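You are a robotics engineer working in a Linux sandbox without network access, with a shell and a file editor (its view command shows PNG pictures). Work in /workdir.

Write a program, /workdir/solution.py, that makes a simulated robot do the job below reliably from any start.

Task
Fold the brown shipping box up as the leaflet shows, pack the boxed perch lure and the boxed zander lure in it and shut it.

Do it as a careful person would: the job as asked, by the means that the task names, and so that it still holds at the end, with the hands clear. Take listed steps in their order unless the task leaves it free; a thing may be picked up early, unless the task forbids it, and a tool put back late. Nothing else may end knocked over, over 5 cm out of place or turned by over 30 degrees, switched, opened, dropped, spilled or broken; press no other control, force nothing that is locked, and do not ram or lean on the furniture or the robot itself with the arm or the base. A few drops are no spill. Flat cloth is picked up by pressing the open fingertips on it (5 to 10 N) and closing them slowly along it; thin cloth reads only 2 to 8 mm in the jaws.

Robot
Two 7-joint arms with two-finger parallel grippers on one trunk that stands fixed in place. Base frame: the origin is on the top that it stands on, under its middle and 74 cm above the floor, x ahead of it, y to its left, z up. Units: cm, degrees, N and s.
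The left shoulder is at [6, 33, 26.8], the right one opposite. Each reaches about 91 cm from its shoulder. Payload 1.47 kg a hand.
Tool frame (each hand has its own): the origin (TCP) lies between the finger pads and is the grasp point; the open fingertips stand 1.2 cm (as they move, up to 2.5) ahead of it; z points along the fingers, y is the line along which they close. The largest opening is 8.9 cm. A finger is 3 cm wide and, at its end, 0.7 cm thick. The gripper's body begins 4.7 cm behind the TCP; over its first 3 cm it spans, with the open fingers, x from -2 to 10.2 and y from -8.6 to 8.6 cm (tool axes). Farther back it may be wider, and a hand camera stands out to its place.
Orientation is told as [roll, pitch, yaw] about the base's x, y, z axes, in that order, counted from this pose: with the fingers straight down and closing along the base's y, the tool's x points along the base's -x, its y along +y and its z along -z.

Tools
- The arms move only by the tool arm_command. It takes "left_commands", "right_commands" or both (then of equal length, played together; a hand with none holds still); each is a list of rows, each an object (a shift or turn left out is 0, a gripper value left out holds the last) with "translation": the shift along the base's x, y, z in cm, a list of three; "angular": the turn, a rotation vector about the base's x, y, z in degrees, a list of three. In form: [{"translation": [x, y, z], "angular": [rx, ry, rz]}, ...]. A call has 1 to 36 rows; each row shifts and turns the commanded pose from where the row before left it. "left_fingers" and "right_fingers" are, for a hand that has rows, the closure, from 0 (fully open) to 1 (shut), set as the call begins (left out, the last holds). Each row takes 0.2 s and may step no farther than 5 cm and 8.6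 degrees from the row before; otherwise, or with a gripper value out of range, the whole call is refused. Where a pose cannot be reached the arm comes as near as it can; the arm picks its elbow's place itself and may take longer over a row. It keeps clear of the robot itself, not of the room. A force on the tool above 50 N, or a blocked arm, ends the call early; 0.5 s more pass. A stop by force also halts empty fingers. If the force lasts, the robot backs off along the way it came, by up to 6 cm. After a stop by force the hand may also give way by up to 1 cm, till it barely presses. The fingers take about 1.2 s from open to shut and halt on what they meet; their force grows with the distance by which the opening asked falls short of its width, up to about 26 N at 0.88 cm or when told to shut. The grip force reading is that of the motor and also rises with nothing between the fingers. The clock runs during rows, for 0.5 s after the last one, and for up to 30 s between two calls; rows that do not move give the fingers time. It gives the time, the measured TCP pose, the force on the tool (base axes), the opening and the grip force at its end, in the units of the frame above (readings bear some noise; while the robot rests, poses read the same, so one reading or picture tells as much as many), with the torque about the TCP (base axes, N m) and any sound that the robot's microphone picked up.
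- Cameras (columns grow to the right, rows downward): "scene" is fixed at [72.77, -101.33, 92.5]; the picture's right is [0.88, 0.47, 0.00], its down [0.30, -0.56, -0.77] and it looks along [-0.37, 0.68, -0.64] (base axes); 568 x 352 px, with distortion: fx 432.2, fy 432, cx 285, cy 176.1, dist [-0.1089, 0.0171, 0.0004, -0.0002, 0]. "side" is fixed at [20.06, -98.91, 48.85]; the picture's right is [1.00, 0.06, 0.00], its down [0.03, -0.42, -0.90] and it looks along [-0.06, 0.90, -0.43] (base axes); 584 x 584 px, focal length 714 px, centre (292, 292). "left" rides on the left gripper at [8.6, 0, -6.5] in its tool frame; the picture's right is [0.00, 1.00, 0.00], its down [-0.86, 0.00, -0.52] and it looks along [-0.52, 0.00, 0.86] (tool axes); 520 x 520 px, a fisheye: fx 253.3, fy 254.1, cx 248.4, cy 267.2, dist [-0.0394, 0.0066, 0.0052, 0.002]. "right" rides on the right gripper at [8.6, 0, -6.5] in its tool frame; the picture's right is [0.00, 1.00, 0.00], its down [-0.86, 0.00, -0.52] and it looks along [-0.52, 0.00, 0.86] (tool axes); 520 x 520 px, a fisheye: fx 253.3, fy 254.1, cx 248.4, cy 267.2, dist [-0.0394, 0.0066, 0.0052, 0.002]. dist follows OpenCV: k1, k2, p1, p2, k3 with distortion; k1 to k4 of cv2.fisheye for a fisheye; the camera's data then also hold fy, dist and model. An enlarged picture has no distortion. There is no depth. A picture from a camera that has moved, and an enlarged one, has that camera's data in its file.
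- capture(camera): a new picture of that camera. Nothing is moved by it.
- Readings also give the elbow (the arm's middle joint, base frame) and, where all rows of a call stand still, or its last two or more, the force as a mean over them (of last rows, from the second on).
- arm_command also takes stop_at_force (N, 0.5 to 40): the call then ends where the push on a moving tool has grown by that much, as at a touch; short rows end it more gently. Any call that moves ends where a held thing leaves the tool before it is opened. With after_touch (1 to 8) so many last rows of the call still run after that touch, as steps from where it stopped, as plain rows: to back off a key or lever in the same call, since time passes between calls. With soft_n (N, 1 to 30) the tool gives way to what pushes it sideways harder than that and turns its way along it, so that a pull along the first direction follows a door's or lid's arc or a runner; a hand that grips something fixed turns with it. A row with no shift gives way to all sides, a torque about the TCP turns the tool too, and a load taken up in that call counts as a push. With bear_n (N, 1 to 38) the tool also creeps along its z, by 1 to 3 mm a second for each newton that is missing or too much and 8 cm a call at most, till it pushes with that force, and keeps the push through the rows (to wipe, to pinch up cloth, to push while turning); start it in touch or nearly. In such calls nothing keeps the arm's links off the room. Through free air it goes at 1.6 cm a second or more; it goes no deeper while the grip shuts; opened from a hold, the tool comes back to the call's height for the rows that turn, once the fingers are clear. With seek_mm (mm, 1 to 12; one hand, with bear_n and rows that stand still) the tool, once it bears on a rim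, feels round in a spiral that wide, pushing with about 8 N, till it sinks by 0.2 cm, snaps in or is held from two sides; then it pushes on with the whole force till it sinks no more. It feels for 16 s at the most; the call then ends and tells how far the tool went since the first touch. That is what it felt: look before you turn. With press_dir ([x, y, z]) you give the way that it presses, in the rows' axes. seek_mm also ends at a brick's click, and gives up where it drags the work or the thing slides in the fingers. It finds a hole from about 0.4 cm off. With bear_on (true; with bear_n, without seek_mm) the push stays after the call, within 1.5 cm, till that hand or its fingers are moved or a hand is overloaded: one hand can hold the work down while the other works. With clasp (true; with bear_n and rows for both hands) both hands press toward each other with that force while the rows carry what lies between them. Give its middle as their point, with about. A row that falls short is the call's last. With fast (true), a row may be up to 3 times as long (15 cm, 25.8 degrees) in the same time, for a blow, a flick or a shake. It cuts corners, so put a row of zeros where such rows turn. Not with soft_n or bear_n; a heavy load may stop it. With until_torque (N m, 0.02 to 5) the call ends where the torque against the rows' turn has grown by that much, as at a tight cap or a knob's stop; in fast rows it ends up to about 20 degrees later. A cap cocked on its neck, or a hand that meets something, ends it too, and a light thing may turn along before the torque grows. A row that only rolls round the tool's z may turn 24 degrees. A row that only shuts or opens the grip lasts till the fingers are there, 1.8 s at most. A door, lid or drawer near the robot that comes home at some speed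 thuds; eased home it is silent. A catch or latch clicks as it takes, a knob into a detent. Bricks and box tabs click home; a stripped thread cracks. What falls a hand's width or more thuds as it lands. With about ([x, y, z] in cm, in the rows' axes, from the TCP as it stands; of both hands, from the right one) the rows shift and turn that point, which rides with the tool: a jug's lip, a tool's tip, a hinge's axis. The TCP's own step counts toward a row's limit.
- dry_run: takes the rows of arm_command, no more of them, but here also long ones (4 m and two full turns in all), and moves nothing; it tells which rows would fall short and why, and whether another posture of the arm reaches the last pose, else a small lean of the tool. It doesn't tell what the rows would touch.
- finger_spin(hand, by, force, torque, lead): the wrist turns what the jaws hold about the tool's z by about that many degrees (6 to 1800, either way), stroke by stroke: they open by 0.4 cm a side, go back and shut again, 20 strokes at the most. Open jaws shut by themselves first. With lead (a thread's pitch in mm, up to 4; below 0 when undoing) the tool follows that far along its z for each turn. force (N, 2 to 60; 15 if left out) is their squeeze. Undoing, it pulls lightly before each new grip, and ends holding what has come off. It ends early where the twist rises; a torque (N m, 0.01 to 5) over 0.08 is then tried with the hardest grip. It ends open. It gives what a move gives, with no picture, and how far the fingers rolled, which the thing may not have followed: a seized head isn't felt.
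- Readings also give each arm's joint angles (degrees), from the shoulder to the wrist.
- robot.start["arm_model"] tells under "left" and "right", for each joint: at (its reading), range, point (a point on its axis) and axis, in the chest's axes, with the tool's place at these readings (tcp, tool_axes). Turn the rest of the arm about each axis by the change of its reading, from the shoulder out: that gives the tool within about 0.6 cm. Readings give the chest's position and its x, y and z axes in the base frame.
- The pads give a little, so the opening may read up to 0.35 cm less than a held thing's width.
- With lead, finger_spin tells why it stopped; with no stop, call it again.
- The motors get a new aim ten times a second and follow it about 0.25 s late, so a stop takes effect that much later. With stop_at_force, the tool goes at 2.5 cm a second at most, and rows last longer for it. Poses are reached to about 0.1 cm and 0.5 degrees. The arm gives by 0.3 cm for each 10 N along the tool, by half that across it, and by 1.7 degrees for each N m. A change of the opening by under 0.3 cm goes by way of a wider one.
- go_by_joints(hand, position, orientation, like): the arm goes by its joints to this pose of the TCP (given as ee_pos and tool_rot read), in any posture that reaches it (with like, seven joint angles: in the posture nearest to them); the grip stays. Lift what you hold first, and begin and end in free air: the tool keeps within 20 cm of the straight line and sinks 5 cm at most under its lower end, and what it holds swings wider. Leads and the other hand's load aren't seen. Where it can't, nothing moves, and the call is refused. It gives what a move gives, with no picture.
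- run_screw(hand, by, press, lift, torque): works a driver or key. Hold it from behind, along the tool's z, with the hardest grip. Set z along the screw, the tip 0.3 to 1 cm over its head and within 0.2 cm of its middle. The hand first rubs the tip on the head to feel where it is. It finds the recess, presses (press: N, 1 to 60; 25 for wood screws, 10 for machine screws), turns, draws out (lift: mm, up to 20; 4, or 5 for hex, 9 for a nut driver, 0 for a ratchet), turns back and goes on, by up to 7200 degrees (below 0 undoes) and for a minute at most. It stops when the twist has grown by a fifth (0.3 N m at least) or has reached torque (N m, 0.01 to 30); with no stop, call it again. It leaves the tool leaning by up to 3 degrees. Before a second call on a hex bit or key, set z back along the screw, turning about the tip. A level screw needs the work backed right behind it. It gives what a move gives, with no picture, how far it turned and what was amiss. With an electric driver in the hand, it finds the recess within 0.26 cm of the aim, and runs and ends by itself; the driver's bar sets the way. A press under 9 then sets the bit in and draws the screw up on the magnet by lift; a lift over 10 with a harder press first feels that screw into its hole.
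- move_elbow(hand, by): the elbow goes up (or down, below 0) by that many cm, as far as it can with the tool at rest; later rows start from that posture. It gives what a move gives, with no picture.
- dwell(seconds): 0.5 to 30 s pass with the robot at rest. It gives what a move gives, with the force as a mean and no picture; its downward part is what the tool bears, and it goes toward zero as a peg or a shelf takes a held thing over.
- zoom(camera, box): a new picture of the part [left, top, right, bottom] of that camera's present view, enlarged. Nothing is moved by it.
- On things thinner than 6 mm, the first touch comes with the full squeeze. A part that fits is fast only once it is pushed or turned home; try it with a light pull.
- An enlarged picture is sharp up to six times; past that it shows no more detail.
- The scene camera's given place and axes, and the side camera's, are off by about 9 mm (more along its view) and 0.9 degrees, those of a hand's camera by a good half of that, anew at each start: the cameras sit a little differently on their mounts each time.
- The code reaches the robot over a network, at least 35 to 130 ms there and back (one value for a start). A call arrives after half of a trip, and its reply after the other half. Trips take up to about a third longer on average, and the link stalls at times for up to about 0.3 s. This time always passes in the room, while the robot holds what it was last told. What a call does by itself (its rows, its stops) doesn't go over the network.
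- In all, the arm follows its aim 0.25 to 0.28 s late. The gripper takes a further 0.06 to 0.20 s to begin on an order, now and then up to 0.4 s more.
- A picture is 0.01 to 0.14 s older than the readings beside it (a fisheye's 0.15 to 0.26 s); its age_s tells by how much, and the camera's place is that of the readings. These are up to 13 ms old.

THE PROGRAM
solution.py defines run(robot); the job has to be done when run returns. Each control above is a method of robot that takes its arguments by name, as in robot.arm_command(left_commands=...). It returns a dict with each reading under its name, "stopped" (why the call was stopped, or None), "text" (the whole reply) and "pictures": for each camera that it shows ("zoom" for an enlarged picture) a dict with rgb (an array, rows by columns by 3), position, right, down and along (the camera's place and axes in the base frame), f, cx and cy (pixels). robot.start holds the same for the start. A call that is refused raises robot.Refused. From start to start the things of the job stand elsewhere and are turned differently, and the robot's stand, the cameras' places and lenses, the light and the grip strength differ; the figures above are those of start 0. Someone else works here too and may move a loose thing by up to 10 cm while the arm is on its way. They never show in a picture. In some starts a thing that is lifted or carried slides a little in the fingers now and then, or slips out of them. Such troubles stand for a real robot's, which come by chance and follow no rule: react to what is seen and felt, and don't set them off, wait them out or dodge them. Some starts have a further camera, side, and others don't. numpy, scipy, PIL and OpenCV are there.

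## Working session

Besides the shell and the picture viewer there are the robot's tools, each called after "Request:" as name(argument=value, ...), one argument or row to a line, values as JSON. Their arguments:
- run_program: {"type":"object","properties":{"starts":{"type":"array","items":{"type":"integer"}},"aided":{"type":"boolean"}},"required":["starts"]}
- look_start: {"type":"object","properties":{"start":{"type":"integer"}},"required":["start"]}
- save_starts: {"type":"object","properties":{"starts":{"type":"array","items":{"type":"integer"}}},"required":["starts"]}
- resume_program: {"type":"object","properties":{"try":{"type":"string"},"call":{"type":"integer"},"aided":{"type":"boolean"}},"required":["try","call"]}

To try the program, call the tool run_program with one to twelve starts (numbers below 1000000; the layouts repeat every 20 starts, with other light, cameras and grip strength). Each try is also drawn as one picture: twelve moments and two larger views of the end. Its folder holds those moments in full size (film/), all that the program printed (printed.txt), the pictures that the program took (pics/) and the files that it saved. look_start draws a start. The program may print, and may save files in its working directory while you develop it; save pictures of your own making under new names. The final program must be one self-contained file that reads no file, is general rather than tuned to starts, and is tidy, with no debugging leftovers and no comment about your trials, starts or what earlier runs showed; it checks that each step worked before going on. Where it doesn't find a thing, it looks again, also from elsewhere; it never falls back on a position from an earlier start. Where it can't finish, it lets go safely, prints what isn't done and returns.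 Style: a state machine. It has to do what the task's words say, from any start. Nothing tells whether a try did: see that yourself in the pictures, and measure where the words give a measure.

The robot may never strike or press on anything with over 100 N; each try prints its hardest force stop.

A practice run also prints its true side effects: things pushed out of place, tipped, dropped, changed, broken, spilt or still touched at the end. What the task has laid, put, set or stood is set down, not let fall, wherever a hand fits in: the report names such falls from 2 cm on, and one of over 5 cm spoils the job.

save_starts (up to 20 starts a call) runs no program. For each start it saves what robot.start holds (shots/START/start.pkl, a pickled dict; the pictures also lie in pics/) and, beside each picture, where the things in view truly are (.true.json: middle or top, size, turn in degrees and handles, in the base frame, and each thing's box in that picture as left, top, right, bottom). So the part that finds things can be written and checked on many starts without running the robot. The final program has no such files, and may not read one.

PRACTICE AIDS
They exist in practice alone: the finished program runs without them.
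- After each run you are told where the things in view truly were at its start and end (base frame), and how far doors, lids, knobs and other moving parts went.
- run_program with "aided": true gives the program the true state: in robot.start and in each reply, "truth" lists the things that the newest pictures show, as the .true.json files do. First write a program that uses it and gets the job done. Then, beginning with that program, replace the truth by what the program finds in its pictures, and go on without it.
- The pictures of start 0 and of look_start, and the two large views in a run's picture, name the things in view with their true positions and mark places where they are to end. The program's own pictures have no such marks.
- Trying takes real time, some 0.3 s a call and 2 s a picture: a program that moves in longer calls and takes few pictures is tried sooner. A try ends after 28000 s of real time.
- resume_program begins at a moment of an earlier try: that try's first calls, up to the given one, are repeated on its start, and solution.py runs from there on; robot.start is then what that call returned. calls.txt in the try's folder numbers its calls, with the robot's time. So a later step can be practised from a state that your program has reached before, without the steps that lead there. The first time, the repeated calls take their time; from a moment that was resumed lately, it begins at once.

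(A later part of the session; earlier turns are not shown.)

```bash
cd /workdir; ls dev dev/src; wc -l dev/src/*.py; cat tmp/dA.txt; ps aux | grep python | head
```

```text
dev:
build.sh
dry.py
e1.py
e10.py
e11.py
e12.py
e13.py
e14.py
e15.py
e16.py
e17.py
e18.py
e19.py
e2.py
e20.py
e21.py
e22.py
e23.py
e24.py
e25.py
e26.py
e3.py
e4.py
e5.py
e6.py
e7.py
e8.py
e9.py
ed.py
f1.py
f2.py
f3.py
f4.py
f5.py
f6.py
fake.py
hook.py
ik.py
k1.py
kin.py
lay.py
lib.py
looks.py
mk.sh
mkonly.sh
offline.py
p1.py
p10.py
p11.py
p12.py
p13.py
p14.py
p15.py
p2.py
p3.py
p4.py
p5.py
p6.py
p7.py
p8.py
p9.py
q1.py
q2.py
r1.py
r2.py
r3.py
r4.py
rebuild.py
s1.py
sim.py
src
survey.py
t1.py
t2.py
t3.py
v1.py
v10.py
v11.py
v2.py
v3.py
v4.py
v5.py
v6.py
v7.py
v8.py
v9.py
vis0.py
w1.py
w2.py
w3.py
x1.py
x2.py
x3.py
x4.py
x5.py
xh.py

dev/src:
a_geometry.py
b_arm.py
c_room.py
d_things.py
e_sight.py
f_survey.py
g_recipes.py
h_planner.py
i_job.py
  140 dev/src/a_geometry.py
  247 dev/src/b_arm.py
   87 dev/src/c_room.py
  115 dev/src/d_things.py
  296 dev/src/e_sight.py
   54 dev/src/f_survey.py
  348 dev/src/g_recipes.py
  305 dev/src/h_planner.py
  387 dev/src/i_job.py
 1979 total
agent    10393  0.0  0.0   4320  2664 ?        S    07:58   0:00 grep python
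```

View /workdir/tmp/a.png

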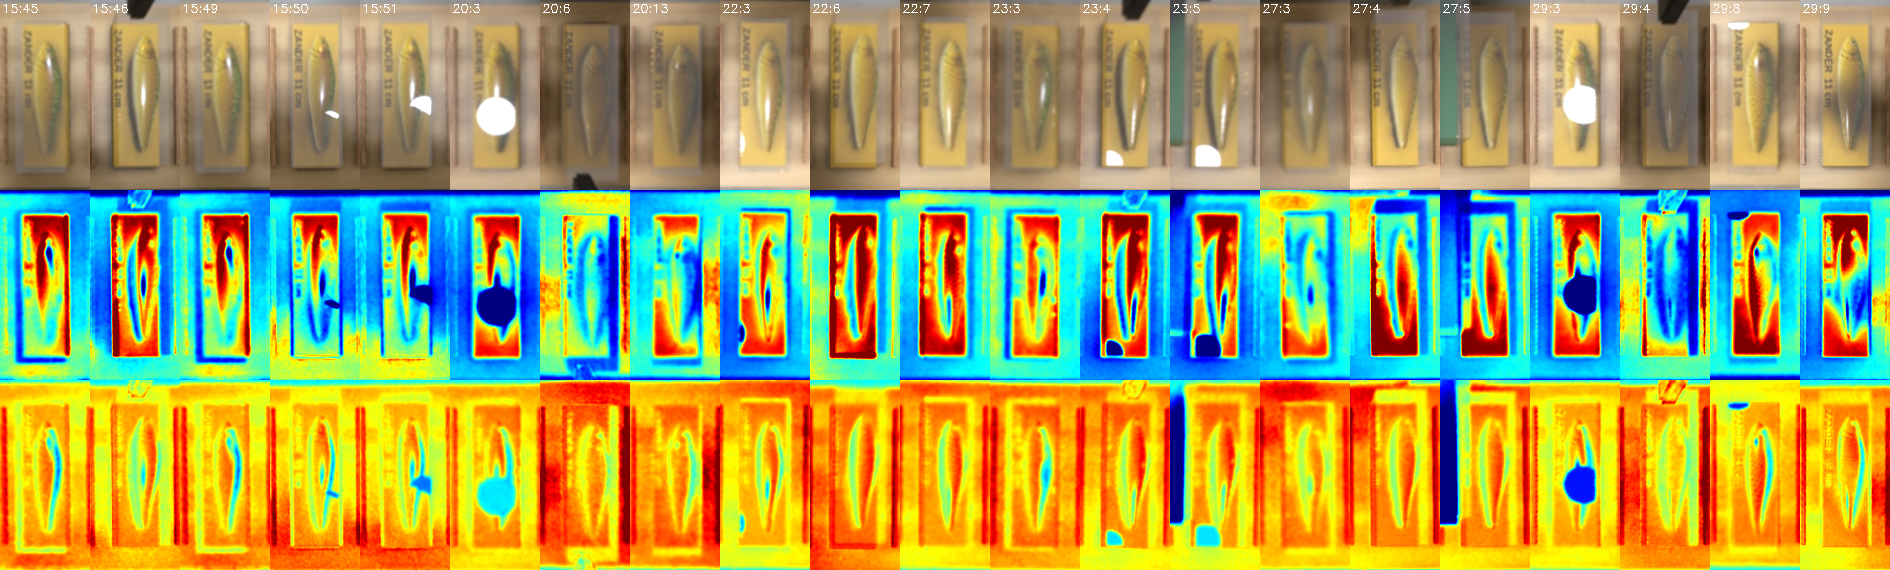

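```bash
cd /workdir/dev; cat src/d_things.py src/e_sight.py
```

```text
# ---------------------------------------------------------------- the box and the lures

class Shape:
    """Flat convex panels, each given as (parent, outline) and hinged on its outline's first edge."""

    def __init__(self, panels, height, thickness):
        self.names = list(panels)
        self.parents = [self.names.index(parent or name) for name, (parent, _) in panels.items()]
        self.outlines = [vec(*[(x, y, height) for x, y in outline]) for _, outline in panels.values()]
        self.height, self.thickness = height, thickness
        self.inward = [self.inward_normals(outline) for outline in self.outlines]
        self.rims = [self.spaced(outline, 1.5)[0] for outline in self.outlines]
        marks = [self.edge_marks(i) for i in range(len(panels))]
        self.marks, self.tangents, self.hinged = (np.concatenate(part) for part in zip(*marks))
        self.owner = np.repeat(np.arange(len(panels)), [len(part[0]) for part in marks])

    @staticmethod
    def inward_normals(outline):
        normals = unit(np.cross(Z, np.roll(outline, -1, 0) - outline))
        return normals * np.sign(dot(normals, outline.mean(0) - outline))[:, None]

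    @staticmethod
    def spaced(outline, gap, phase=0.):
        """Points along an outline, with the direction and the number of their edge."""
        edges = np.roll(outline, -1, 0) - outline
        counts = np.maximum(np.round(length(edges) / gap), 1).astype(int)
        edge = np.repeat(np.arange(len(outline)), counts)
        shares = np.concatenate([(np.arange(n) + phase) / n for n in counts])
        return outline[edge] + shares[:, None] * edges[edge], unit(edges)[edge], edge

    def edge_marks(self, i):
        points, tangents, edge = self.spaced(self.outlines[i], 0.8, 0.5)
        keep = np.ones(len(points), bool)
        for child, parent in enumerate(self.parents):
            if parent == i != child:
                keep &= segment_distance(points, *self.outlines[child][:2]) > 0.2
        return points[keep], tangents[keep], (edge[keep] == 0) & (i > 0)

    def frames(self, angles):
        """Each panel's pose, for points given as on the flat blank."""
        frames = [np.eye(4)]
        for i, name in enumerate(self.names[1:], 1):
            fold = turn(np.cross(self.inward[i][0], Z), angles[name], self.outlines[i][0]) if angles.get(name) else np.eye(4)
            frames.append(frames[self.parents[i]] @ fold)
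        return np.array(frames)

    def covers(self, i, points, margin=0.):
        return (dot(points[..., None, :] - self.outlines[i], self.inward[i]) > -margin).all(-1)

    def surface(self, angles, gap=2.5):
        """Points spread over all panels, and the panel of each."""
        points, owners = [], []
        for i, frame in enumerate(self.frames(angles)):
            low, high = self.outlines[i].min(0), self.outlines[i].max(0)
            grid = block(*[np.linspace(low[k] + 0.3, high[k] - 0.3, round((high - low)[k] / gap) + 1) for k in (0, 1)], low[2:])
            points.append(apply(frame, grid[self.covers(i, grid)]))
            owners += [i] * len(points[-1])
        return np.concatenate(points), np.array(owners)


def band(half_width, near, far):
    return [(-half_width, near), (half_width, near), (half_width, far), (-half_width, far)]


def mirrored(outline, across, along=1):
    return [(x * across, y * along) for x, y in outline]


ACROSS = {'right': 1, 'left': -1}
ALONG = {'front': -1, 'back': 1}
BLANK = Shape({
    'floor': (None, band(9.4, -6.65, 6.65)),
    **{f'{side} side': ('floor', mirrored([(9.4, -6.3), (9.4, 6.3), (15.5, 6.3), (15.5, -6.3)], u))
       for side, u in ACROSS.items()},
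    **{f'{side} {end} ear': (f'{side} side', mirrored([(9.7, 6.3), (15.4, 6.3), (15.4, 10.8), (14.55, 12.25), (9.7, 12.25)], u, v))
       for side, u in ACROSS.items() for end, v in ALONG.items()},
    'front wall': ('floor', band(9.5, -6.65, -12.75)),
    'wall top': ('front wall', band(9.1, -12.75, -13.45)),
    'inner wall': ('wall top', [(-9.1, -13.45), (9.1, -13.45), (8.85, -19.45), (-8.85, -19.45)]),
    'back wall': ('floor', band(9.5, 6.65, 12.75)),
    'lid': ('back wall', band(8.97, 12.75, 25.05)),
    'flap': ('lid', [(-8.3, 25.05), (8.3, 25.05), (7.3, 30.3), (-7.3, 30.3)]),
    **{f'{side} wing': ('lid', mirrored([(8.97, 24.3), (8.97, 13.35), (10.2, 13.6), (11.5, 14.6), (12.8, 16.2), (13.7, 17.8),
                                         (14.25, 19.5), (14.25, 22.2)], u)) for side, u in ACROSS.items()},
}, height=0.15, thickness=0.3)

# A lure lies in a clear case on a coloured card; the card is what the cameras see.
CASE = vec(14.5, 4.8, 2)
CARD = Shape({'card': (None, band(7.1, -2.25, 2.25))}, height=0.2, thickness=0)
BOARD = Shape({'board': (None, band(9.5, -13.5, 13.5))}, height=0.5, thickness=1)
BOARD_TOP = 0.9


@dataclass
class Thing:
    """Where a thing lies (x, y, yaw), on what height, and how far its panels are folded."""
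    name: str
    shape: Shape
    place: np.ndarray = None
    level: float = 0.
    angles: dict = field(default_factory=dict)

    @property
    def pose(self):
        return shift(self.level * Z) @ placed(self.place)

    def frames(self):
        return self.pose @ self.shape.frames(self.angles)

    def footprint(self, margin=0.):
        """The map cells under the thing."""
        return ndimage.distance_transform_edt(~cells_at(apply(self.pose, self.shape.surface(self.angles, 0.6)[0]))) <= margin

    def changed(self, place=None, **angles):
        return replace(self, place=self.place if place is None else place, angles={**self.angles, **angles})
# ---------------------------------------------------------------- seeing

# A thing's colour next to the table's, as tests that must all hold: weights of log red, green and blue, and a least sum.
# The box is brown, the perch lure's card green and the zander lure's yellow.
TINTS = {'table': vec((-1, 0, 1, -0.16)), 'box': vec((1, 0, -1, 0.22)),
         'perch': vec((-1, 1.6, -0.6, 0.14), (-3, 3, 0, -0.15)),
         'zander': vec((-0.9, 1.9, -1, 0.19), (4, -4, 0, 0.16))}

# How well an outline must agree with the pictures to be taken at all, and to be taken without a further search.
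LIKELY, SURE = 0.3, 0.65


def robot_blobs(hands, viewer):
    """Balls (centre, radius) that cover what the robot may hide from a hand's camera."""
    links = [(start, end, radius + 0.8) for start, end, radius in STAND]
    for hand in SIDE:
        joints = position(arm_frames(hand, hands.joints(hand)))
        links += [(joints[a], joints[b], radius) for a, b, radius in ((0, 2, 8), (2, 4, 8.5), (4, 6, 6))
                  if hand != viewer or a == 0]
        half, tip = hands.opening(hand) / 2, tip_ahead(hands.opening(hand))
        parts = [((0, 0, -15), (0, 0, -7), 5.5), ((-4, 0, -10), (9, 0, -8.5), 3)] if hand != viewer else []
        for side in (1, -1):
            parts += [((x, side * (half + 0.5), tip - 0.6), (x, side * (half + 0.8), tip - 4), 1.15) for x in (-1, 0, 1)]
            parts += [((0, side * (half + 1), tip - 4.6), (0, side * (half + 3.8), tip - 6.4), 2),
                      ((0, side * (half + 3.8), tip - 6.4), (0, 0, -5), 2)]
        links += [(*apply(hands.pose(hand), vec(start, end)), radius) for start, end, radius in parts]
    return [(centre, radius) for start, end, radius in links
            for centre in np.linspace(np.maximum(start, (-99, -99, 0)), end, 2 + int(2 * length(end - start) / radius))]


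class Picture:
    """A hand camera's picture in log colours, with a mask of what the robot does not hide."""

    def __init__(self, shot, hand, hands, eyes):
        self.shot, self.hand, self.eyes = shot, hand, eyes
        self.mount = shift(vec(*shot['position']))
        self.mount[:3, :3] = np.column_stack([shot['right'], shot['down'], shot['along']])
        self.logs = np.log(cv2.GaussianBlur(np.asarray(shot['rgb'], np.float32), (0, 0), 0.7) + 4)
        self.bright, self.tints = self.logs.mean(2), {}
        clear = (self.bright > math.log(13)).astype(np.uint8)
        clear[int(shot['cy'] + 0.6 * shot['f']):] = 0
        centres, radii = map(np.array, zip(*robot_blobs(hands, hand)))
        pixels, ahead = self.project(centres)
        distances = length(centres - position(self.mount))
        for pixel, distance, radius in zip(pixels[ahead], distances[ahead], radii[ahead]):
            size = shot['f'] * math.asin(min(radius / distance, 0.6))
            cv2.circle(clear, np.round(pixel).astype(int).tolist(), round(size), 0, -1)
        self.clear = cv2.erode(clear, np.ones((7, 7)), borderValue=0)

    @property
    def pose(self):
        error = self.eyes.errors[self.hand]
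        return self.mount @ moved(np.eye(4), error[:3], error[3:])

    def project(self, points, pose=None):
        pose = self.pose if pose is None else pose
        local = (points - position(pose)) @ pose[:3, :3]
        sideways = length(local[..., :2]) + 1e-9
        angle = np.arctan2(sideways, local[..., 2])
        spread = angle * np.polyval([*self.shot['dist'][::-1], 1], np.minimum(angle, 1.4) ** 2) / sideways
        scale, centre = vec(self.shot['f'], self.shot['fy']), vec(self.shot['cx'], self.shot['cy'])
        return centre + scale * local[..., :2] * spread[..., None], angle < 1.45

    @staticmethod
    def sample(image, pixels):
        rows_and_columns = [pixels[..., 1].ravel(), pixels[..., 0].ravel()]
        return ndimage.map_coordinates(image, rows_and_columns, np.float32, order=1).reshape(pixels.shape[:-1])

    def at(self, image, points):
        """The image's values where these points show, and whether they show."""
        pixels, ahead = self.project(points)
        return self.sample(image, pixels), ahead & (self.sample(self.clear, pixels) > 0.5)

    def tint(self, name):
        """Above 0 where the colour is the thing's."""
        if name not in self.tints:
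            colours = self.logs - self.eyes.table_colour[self.hand]
            self.tints[name] = np.min([colours @ test[:3] - test[3] for test in TINTS[name]], 0)
        return self.tints[name]

    def silhouette(self, thing):
        mask = np.zeros(self.clear.shape, np.uint8)
        for frame, rim in zip(thing.frames(), thing.shape.rims):
            pixels, ahead = self.project(apply(frame, rim))
            if ahead.sum() > 2:
                cv2.fillPoly(mask, [np.round(pixels[ahead] * 16).astype(np.int32)], 1, shift=4)
        return mask


def in_sight(thing, points, eye):
    """Whether none of the thing's panels lies between the eye and each point."""
    free = np.ones(len(points), bool)
    for i, frame in enumerate(np.linalg.inv(thing.frames())):
        start, rays = apply(frame, points), apply(frame, eye[None]) - apply(frame, points)
        share = (thing.shape.height - start[:, 2]) / (rays[:, 2] + 1e-9)
        between = (share * length(rays) > 0.4) & (share < 1)
        free[between] &= ~thing.shape.covers(i, (start + share[:, None] * rays)[between], 0.1)
    return free


class Edges:
    """A thing's edges as one picture should show them, and how strongly it shows edges beside each."""
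    OFFSETS = np.linspace(-1, 1, 41)

    def __init__(self, thing, picture, reach):
        shape, eye = thing.shape, position(picture.pose)
        frames = thing.frames()
        points = dot(frames[shape.owner, :3, :3], shape.marks[:, None]) + position(frames[shape.owner])
        tangents = dot(frames[shape.owner, :3, :3], shape.tangents[:, None])
        creased = np.array([abs(thing.angles.get(name, 0)) > 15 for name in shape.names])[shape.owner] | ~shape.hinged
        self.marks = np.flatnonzero(creased & picture.at(picture.clear, points)[1] & in_sight(thing, points, eye))
        points, tangents, owner = points[self.marks], tangents[self.marks], shape.owner[self.marks]
        across = unit(np.cross(tangents, points - eye))
        self.pixels = picture.project(points)[0]
        along = picture.project(points + 0.25 * tangents)[0] - self.pixels
        self.normals = unit(along[:, ::-1] * (1, -1))
        self.scale = np.abs(dot(picture.project(points + 0.1 * across)[0] - self.pixels, self.normals)) * 10
        self.share = np.minimum(length(along) * 4 / self.scale, 1)

        # Against the table an edge shows as a step in colour; against card or the brown floor, as a change of brightness.
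        covered = picture.silhouette(thing)
        probe = self.normals * (2 + 0.3 * self.scale[:, None])
        self.outward = np.round(picture.sample(covered, self.pixels - probe) - picture.sample(covered, self.pixels + probe))
        neighbour = np.where(shape.hinged[self.marks], np.array(shape.parents)[owner], owner)
        bulge = np.maximum(*[np.abs(dot(frames[i, :3, 2], across)) for i in (owner, neighbour)])
        self.rim = self.outward * bulge * shape.thickness / 2 * self.scale
        self.steps = self.OFFSETS * np.maximum(reach * self.scale, 2.5)[:, None]
        line = self.pixels[:, None] + (self.rim[:, None] + self.steps)[..., None] * self.normals[:, None]
        strip = line + np.multiply.outer([-1, 0, 1], along)[:, :, None]
        tints, brights = ([picture.sample(image, strip + side * self.normals[:, None]).mean(0) for side in (-half, half)]
                          for image, half in ((picture.tint(thing.name), 1.5), (picture.bright, 1)))
        colour, shade = self.outward[:, None] * (tints[0] - tints[1]) / 0.1, np.abs(brights[0] - brights[1]) / 0.05
        beyond = picture.sample(picture.tint(thing.name), line[np.arange(len(line)), 20 + 20 * self.outward.astype(int)])
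        self.coloured = (self.outward != 0) & ((beyond < 0) | (thing.shape is not BLANK))
        self.strength = np.where(self.coloured[:, None], colour, shade * (np.minimum(*tints) > -0.05)) * picture.sample(picture.clear, line)

    def matches(self):
        """Each edge's distance in pixels from the best edge in the picture, and how far that is to be trusted."""
        best = np.argmax(np.sqrt(np.maximum(self.strength, 0)) * (1 - 0.4 * self.OFFSETS ** 2), 1)
        peak = self.strength[np.arange(len(best)), best]
        near = np.abs(self.steps - self.steps[np.arange(len(best)), best, None]) < 3
        weights = np.maximum(self.strength - 0.6 * peak[:, None], 0) * near + 1e-9
        trust = np.clip(peak - 0.7, 0, 1) * self.share * np.where(self.coloured, 1, 0.25)
        return (weights * self.steps).sum(1) / weights.sum(1), trust * (best > 0) * (best < len(self.OFFSETS) - 1)

    def agreement(self):
        """For each edge, from -1 if the picture shows none near to 1 if it shows a clear one."""
        return np.clip((self.strength * (1 - 0.5 * self.OFFSETS ** 2)).max(1) - 1, -1, 1) * self.share


class Eyes:
    """Takes pictures, fits the things to them and learns on the way how the cameras sit on their mounts."""

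    def __init__(self, hands):
        self.hands = hands
        self.errors, self.certainty, self.table_colour = dict.fromkeys(SIDE, np.zeros(6)), None, {}

    def look(self, *cameras):
        self.hands.wait(0.5)
        return [Picture(self.hands.call('capture', camera=hand)['pictures'][hand], hand, self.hands, self) for hand in cameras or SIDE]

    def learn_table_colour(self, pictures):
        """The table is the least red of what lies round the robot's feet."""
        for hand in SIDE:
            colours = []
            for picture in (picture for picture in pictures if picture.hand == hand):
                pixels, ahead = picture.project(block(range(-4, 27), range(-36, 37), [0]))
                pixels = pixels[ahead & (picture.sample(picture.clear, pixels) > 0.5)].astype(int)
                colours.append(picture.logs[pixels[:, 1], pixels[:, 0]])
            colours = np.concatenate(colours)
            warmth = colours[:, 0] - colours[:, 2]
            self.table_colour[hand] = np.median(colours[np.abs(warmth - np.percentile(warmth, 15)) < 0.05], 0)

    def evidence(self, name, pictures, height, slack=0.):
        """A map of how much the pictures show of a thing's colour at that height: from -1 (none) to 1, and 0 where hidden."""
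        seen = [picture.at(picture.tint(name), MAP + height * Z) for picture in pictures]
        votes = sum(np.clip((values + slack) * 15, -1, 1) * shown for values, shown in seen)
        return votes / np.maximum(sum(shown * 1 for _, shown in seen), 1)

    def fit(self, thing, pictures, free=(), reaches=(1.2, 0.7, 0.4, 0.4), learn=False):
        """The thing, moved and with its `free` panels turned so that its edges lie on those in the pictures."""
        count = 4 + len(free)
        size = count + 12 + 6 * len(pictures)
        firmness = 0.5 if thing.shape is CARD else 1e6
        prior = np.diag(np.r_[[0.01] * 3, firmness, [0.02] * len(free), [0] * 12, np.tile([100] * 3 + [50] * 3, len(pictures))])
        prior[count:count + 12, count:count + 12] = self.certainty + (0 if learn else 1e6) * np.eye(12)
        total = np.zeros(size)

        def altered(change):
            angles = {name: thing.angles.get(name, 0) + change[4 + k] for k, name in enumerate(free)}
            return replace(thing.changed(thing.place + change[:3], **angles), level=thing.level + change[3])

        def marks(change):
            frames = altered(change).frames()[thing.shape.owner]
            return dot(frames[:, :3, :3], thing.shape.marks[:, None]) + position(frames)

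        for reach in reaches:
            points = marks(np.zeros(count))
            nudged = [marks(0.05 * step) for step in np.eye(count)]
            slopes, misses, trusts = [], [], []
            for n, picture in enumerate(pictures):
                edges = Edges(thing, picture, reach)
                seen = [picture.project(each[edges.marks])[0] for each in nudged]
                seen += [picture.project(points[edges.marks], picture.pose @ moved(np.eye(4), step[:3], step[3:]))[0] for step in 0.05 * np.eye(6)]
                effect = dot(np.array(seen) - edges.pixels, edges.normals).T / 0.05
                slope = np.zeros((len(effect), size))
                slope[:, :count] = effect[:, :count]
                for first in (count + 6 * list(SIDE).index(picture.hand), count + 12 + 6 * n):
                    slope[:, first:first + 6] = effect[:, count:]
                slopes.append(slope)
                miss, trust = edges.matches()
                misses.append(miss)
                trusts.append(trust)
            slope, miss, trust = map(np.concatenate, (slopes, misses, trusts))
            change = np.zeros(size)
            for tolerance in np.geomspace(6 * reach, 0.8, 6):
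                weights = trust / (1 + ((miss - slope @ change) / tolerance) ** 2) ** 2
                normal = slope.T * weights @ slope + prior
                change = np.linalg.solve(normal, slope.T * weights @ miss - prior @ total)
            thing = altered(change)
            total[:count + 12] += change[:count + 12]
            for k, hand in enumerate(SIDE):
                self.errors[hand] = self.errors[hand] + change[count + 6 * k:count + 6 * k + 6]
        if learn:
            self.certainty = np.linalg.inv(np.linalg.inv(normal)[count:count + 12, count:count + 12])
        return thing

    def quality(self, thing, pictures):
        """How well the thing's outline agrees with the pictures, from -1 to 1, and on how many points that rests."""
        edges = [Edges(thing, picture, 0.35) for picture in pictures]
        agreement = np.concatenate([each.agreement()[each.outward != 0] for each in edges])
        return agreement.sum() / (sum(each.share[each.outward != 0].sum() for each in edges) + 5), len(agreement)

    def measure(self, thing, pictures, states):
        """The thing as it is believed to be or in one of these states, whichever explains the pictures best.

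        Also gives its lead over the states that differ much from it.
        """
        options = [thing, *(thing.changed(**state) for state in states)]
        scores = np.array([self.likeness(option, pictures) for option in options])
        angles = np.array([[option.angles.get(panel, 0) for panel in states[0]] for option in options])
        best = np.argmax(scores - np.minimum(np.abs(angles - angles[0]).max(1) / 8, 2))
        lead = scores[best] - scores[np.abs(angles - angles[best]).max(1) > 20].max()
        return self.fit(options[best], pictures, [panel for panel in states[0] if panel != 'wall top'], (0.7, 0.4, 0.3)), lead

    @staticmethod
    def likeness(thing, pictures):
        """How well the pictures show the thing's edges, less how much they show of other colours within its outline."""
        score = 0
        for picture in pictures:
            foreign = np.clip(-picture.tint(thing.name) * 15, 0, 1) * picture.clear
            pixels_per_cm = picture.shot['f'] / length(position(picture.pose) - position(thing.pose))
            score += Edges(thing, picture, 0.4).agreement().sum() - (foreign * picture.silhouette(thing)).sum() / pixels_per_cm ** 2
        return score

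    def find(self, thing, pictures):
        """The thing near its last place or else anywhere; None if the pictures do not show it."""
        raised = [panel for panel, angle in thing.angles.items() if abs(angle) > 10 and panel != 'wall top']
        found = self.fit(thing, pictures, raised)
        if self.quality(found, pictures)[0] < SURE:
            found = self.best([found, *self.search(thing, pictures)], pictures)
        elif thing.shape is BLANK:
            found = self.fit(found, pictures, raised, (0.4, 0.3), learn=True)
        return found and replace(found, angles=dict(thing.angles))

    def best(self, things, pictures, least=LIKELY):
        qualities = [self.quality(thing, pictures) for thing in things]
        scores = [(quality * count, n) for n, (quality, count) in enumerate(qualities) if quality > least]
        return things[max(scores)[1]] if scores else None

    def calibrate(self, pictures):
        """Finds the flat blank and, by its outline, how the cameras sit; None if it is not to be seen."""
        self.errors, self.certainty = dict.fromkeys(SIDE, np.zeros(6)), np.eye(12) / 0.4 ** 2
        self.learn_table_colour(pictures)
        blank = self.best(self.search(Thing('box', BLANK), pictures), pictures, -0.3)
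        return blank and self.best([self.fit(blank, pictures, reaches=(1.2, 0.7, 0.4, 0.4, 0.3), learn=True)], pictures)

    def search(self, thing, pictures, allowed=True):
        """The thing at the few places on the `allowed` map cells where the pictures show most of its colour."""
        width = np.ptp(np.concatenate(thing.shape.outlines)[:, 0 if thing.shape is not CARD else 1])
        points = thing.shape.surface(thing.angles, 3 if thing.shape is BLANK else 1.2)[0]
        if thing.shape is BOARD:
            points = points[~BOARD.covers(0, points, -2)]
        points = points + thing.level * Z
        heights, levels = np.unique(np.round(points[:, 2] / 1.5) * 1.5, return_inverse=True)
        evidence = np.array([self.evidence(thing.name, pictures, height) for height in heights])
        evidence -= ndimage.grey_opening(evidence, (1, int(width) + 4, int(width) + 4))
        evidence = np.pad(evidence * allowed, ((0, 0), (40, 40), (40, 40)))
        yaws = np.arange(0, 360 if thing.shape is BLANK else 180, 6)
        scores = np.zeros((len(yaws), *MAP_SHAPE), np.float32)
        for score, yaw in zip(scores, yaws):
            for level, (i, j) in zip(levels, np.round(apply(turn(Z, yaw), points)[:, :2]).astype(int) + 40):
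                score += evidence[level, i:i + MAP_SHAPE[0], j:j + MAP_SHAPE[1]]
        peaks = np.argwhere((scores == ndimage.maximum_filter(scores, 7, mode='wrap')) & (scores > max(0.5 * scores.max(), 0)))
        peaks = sorted(peaks, key=lambda peak: -scores[tuple(peak)])[:5]
        return [self.fit(thing.changed(vec(*MAP[i, j, :2], yaws[k])), pictures, reaches=(2, 1.2, 0.7, 0.4)) for k, i, j in peaks]
```

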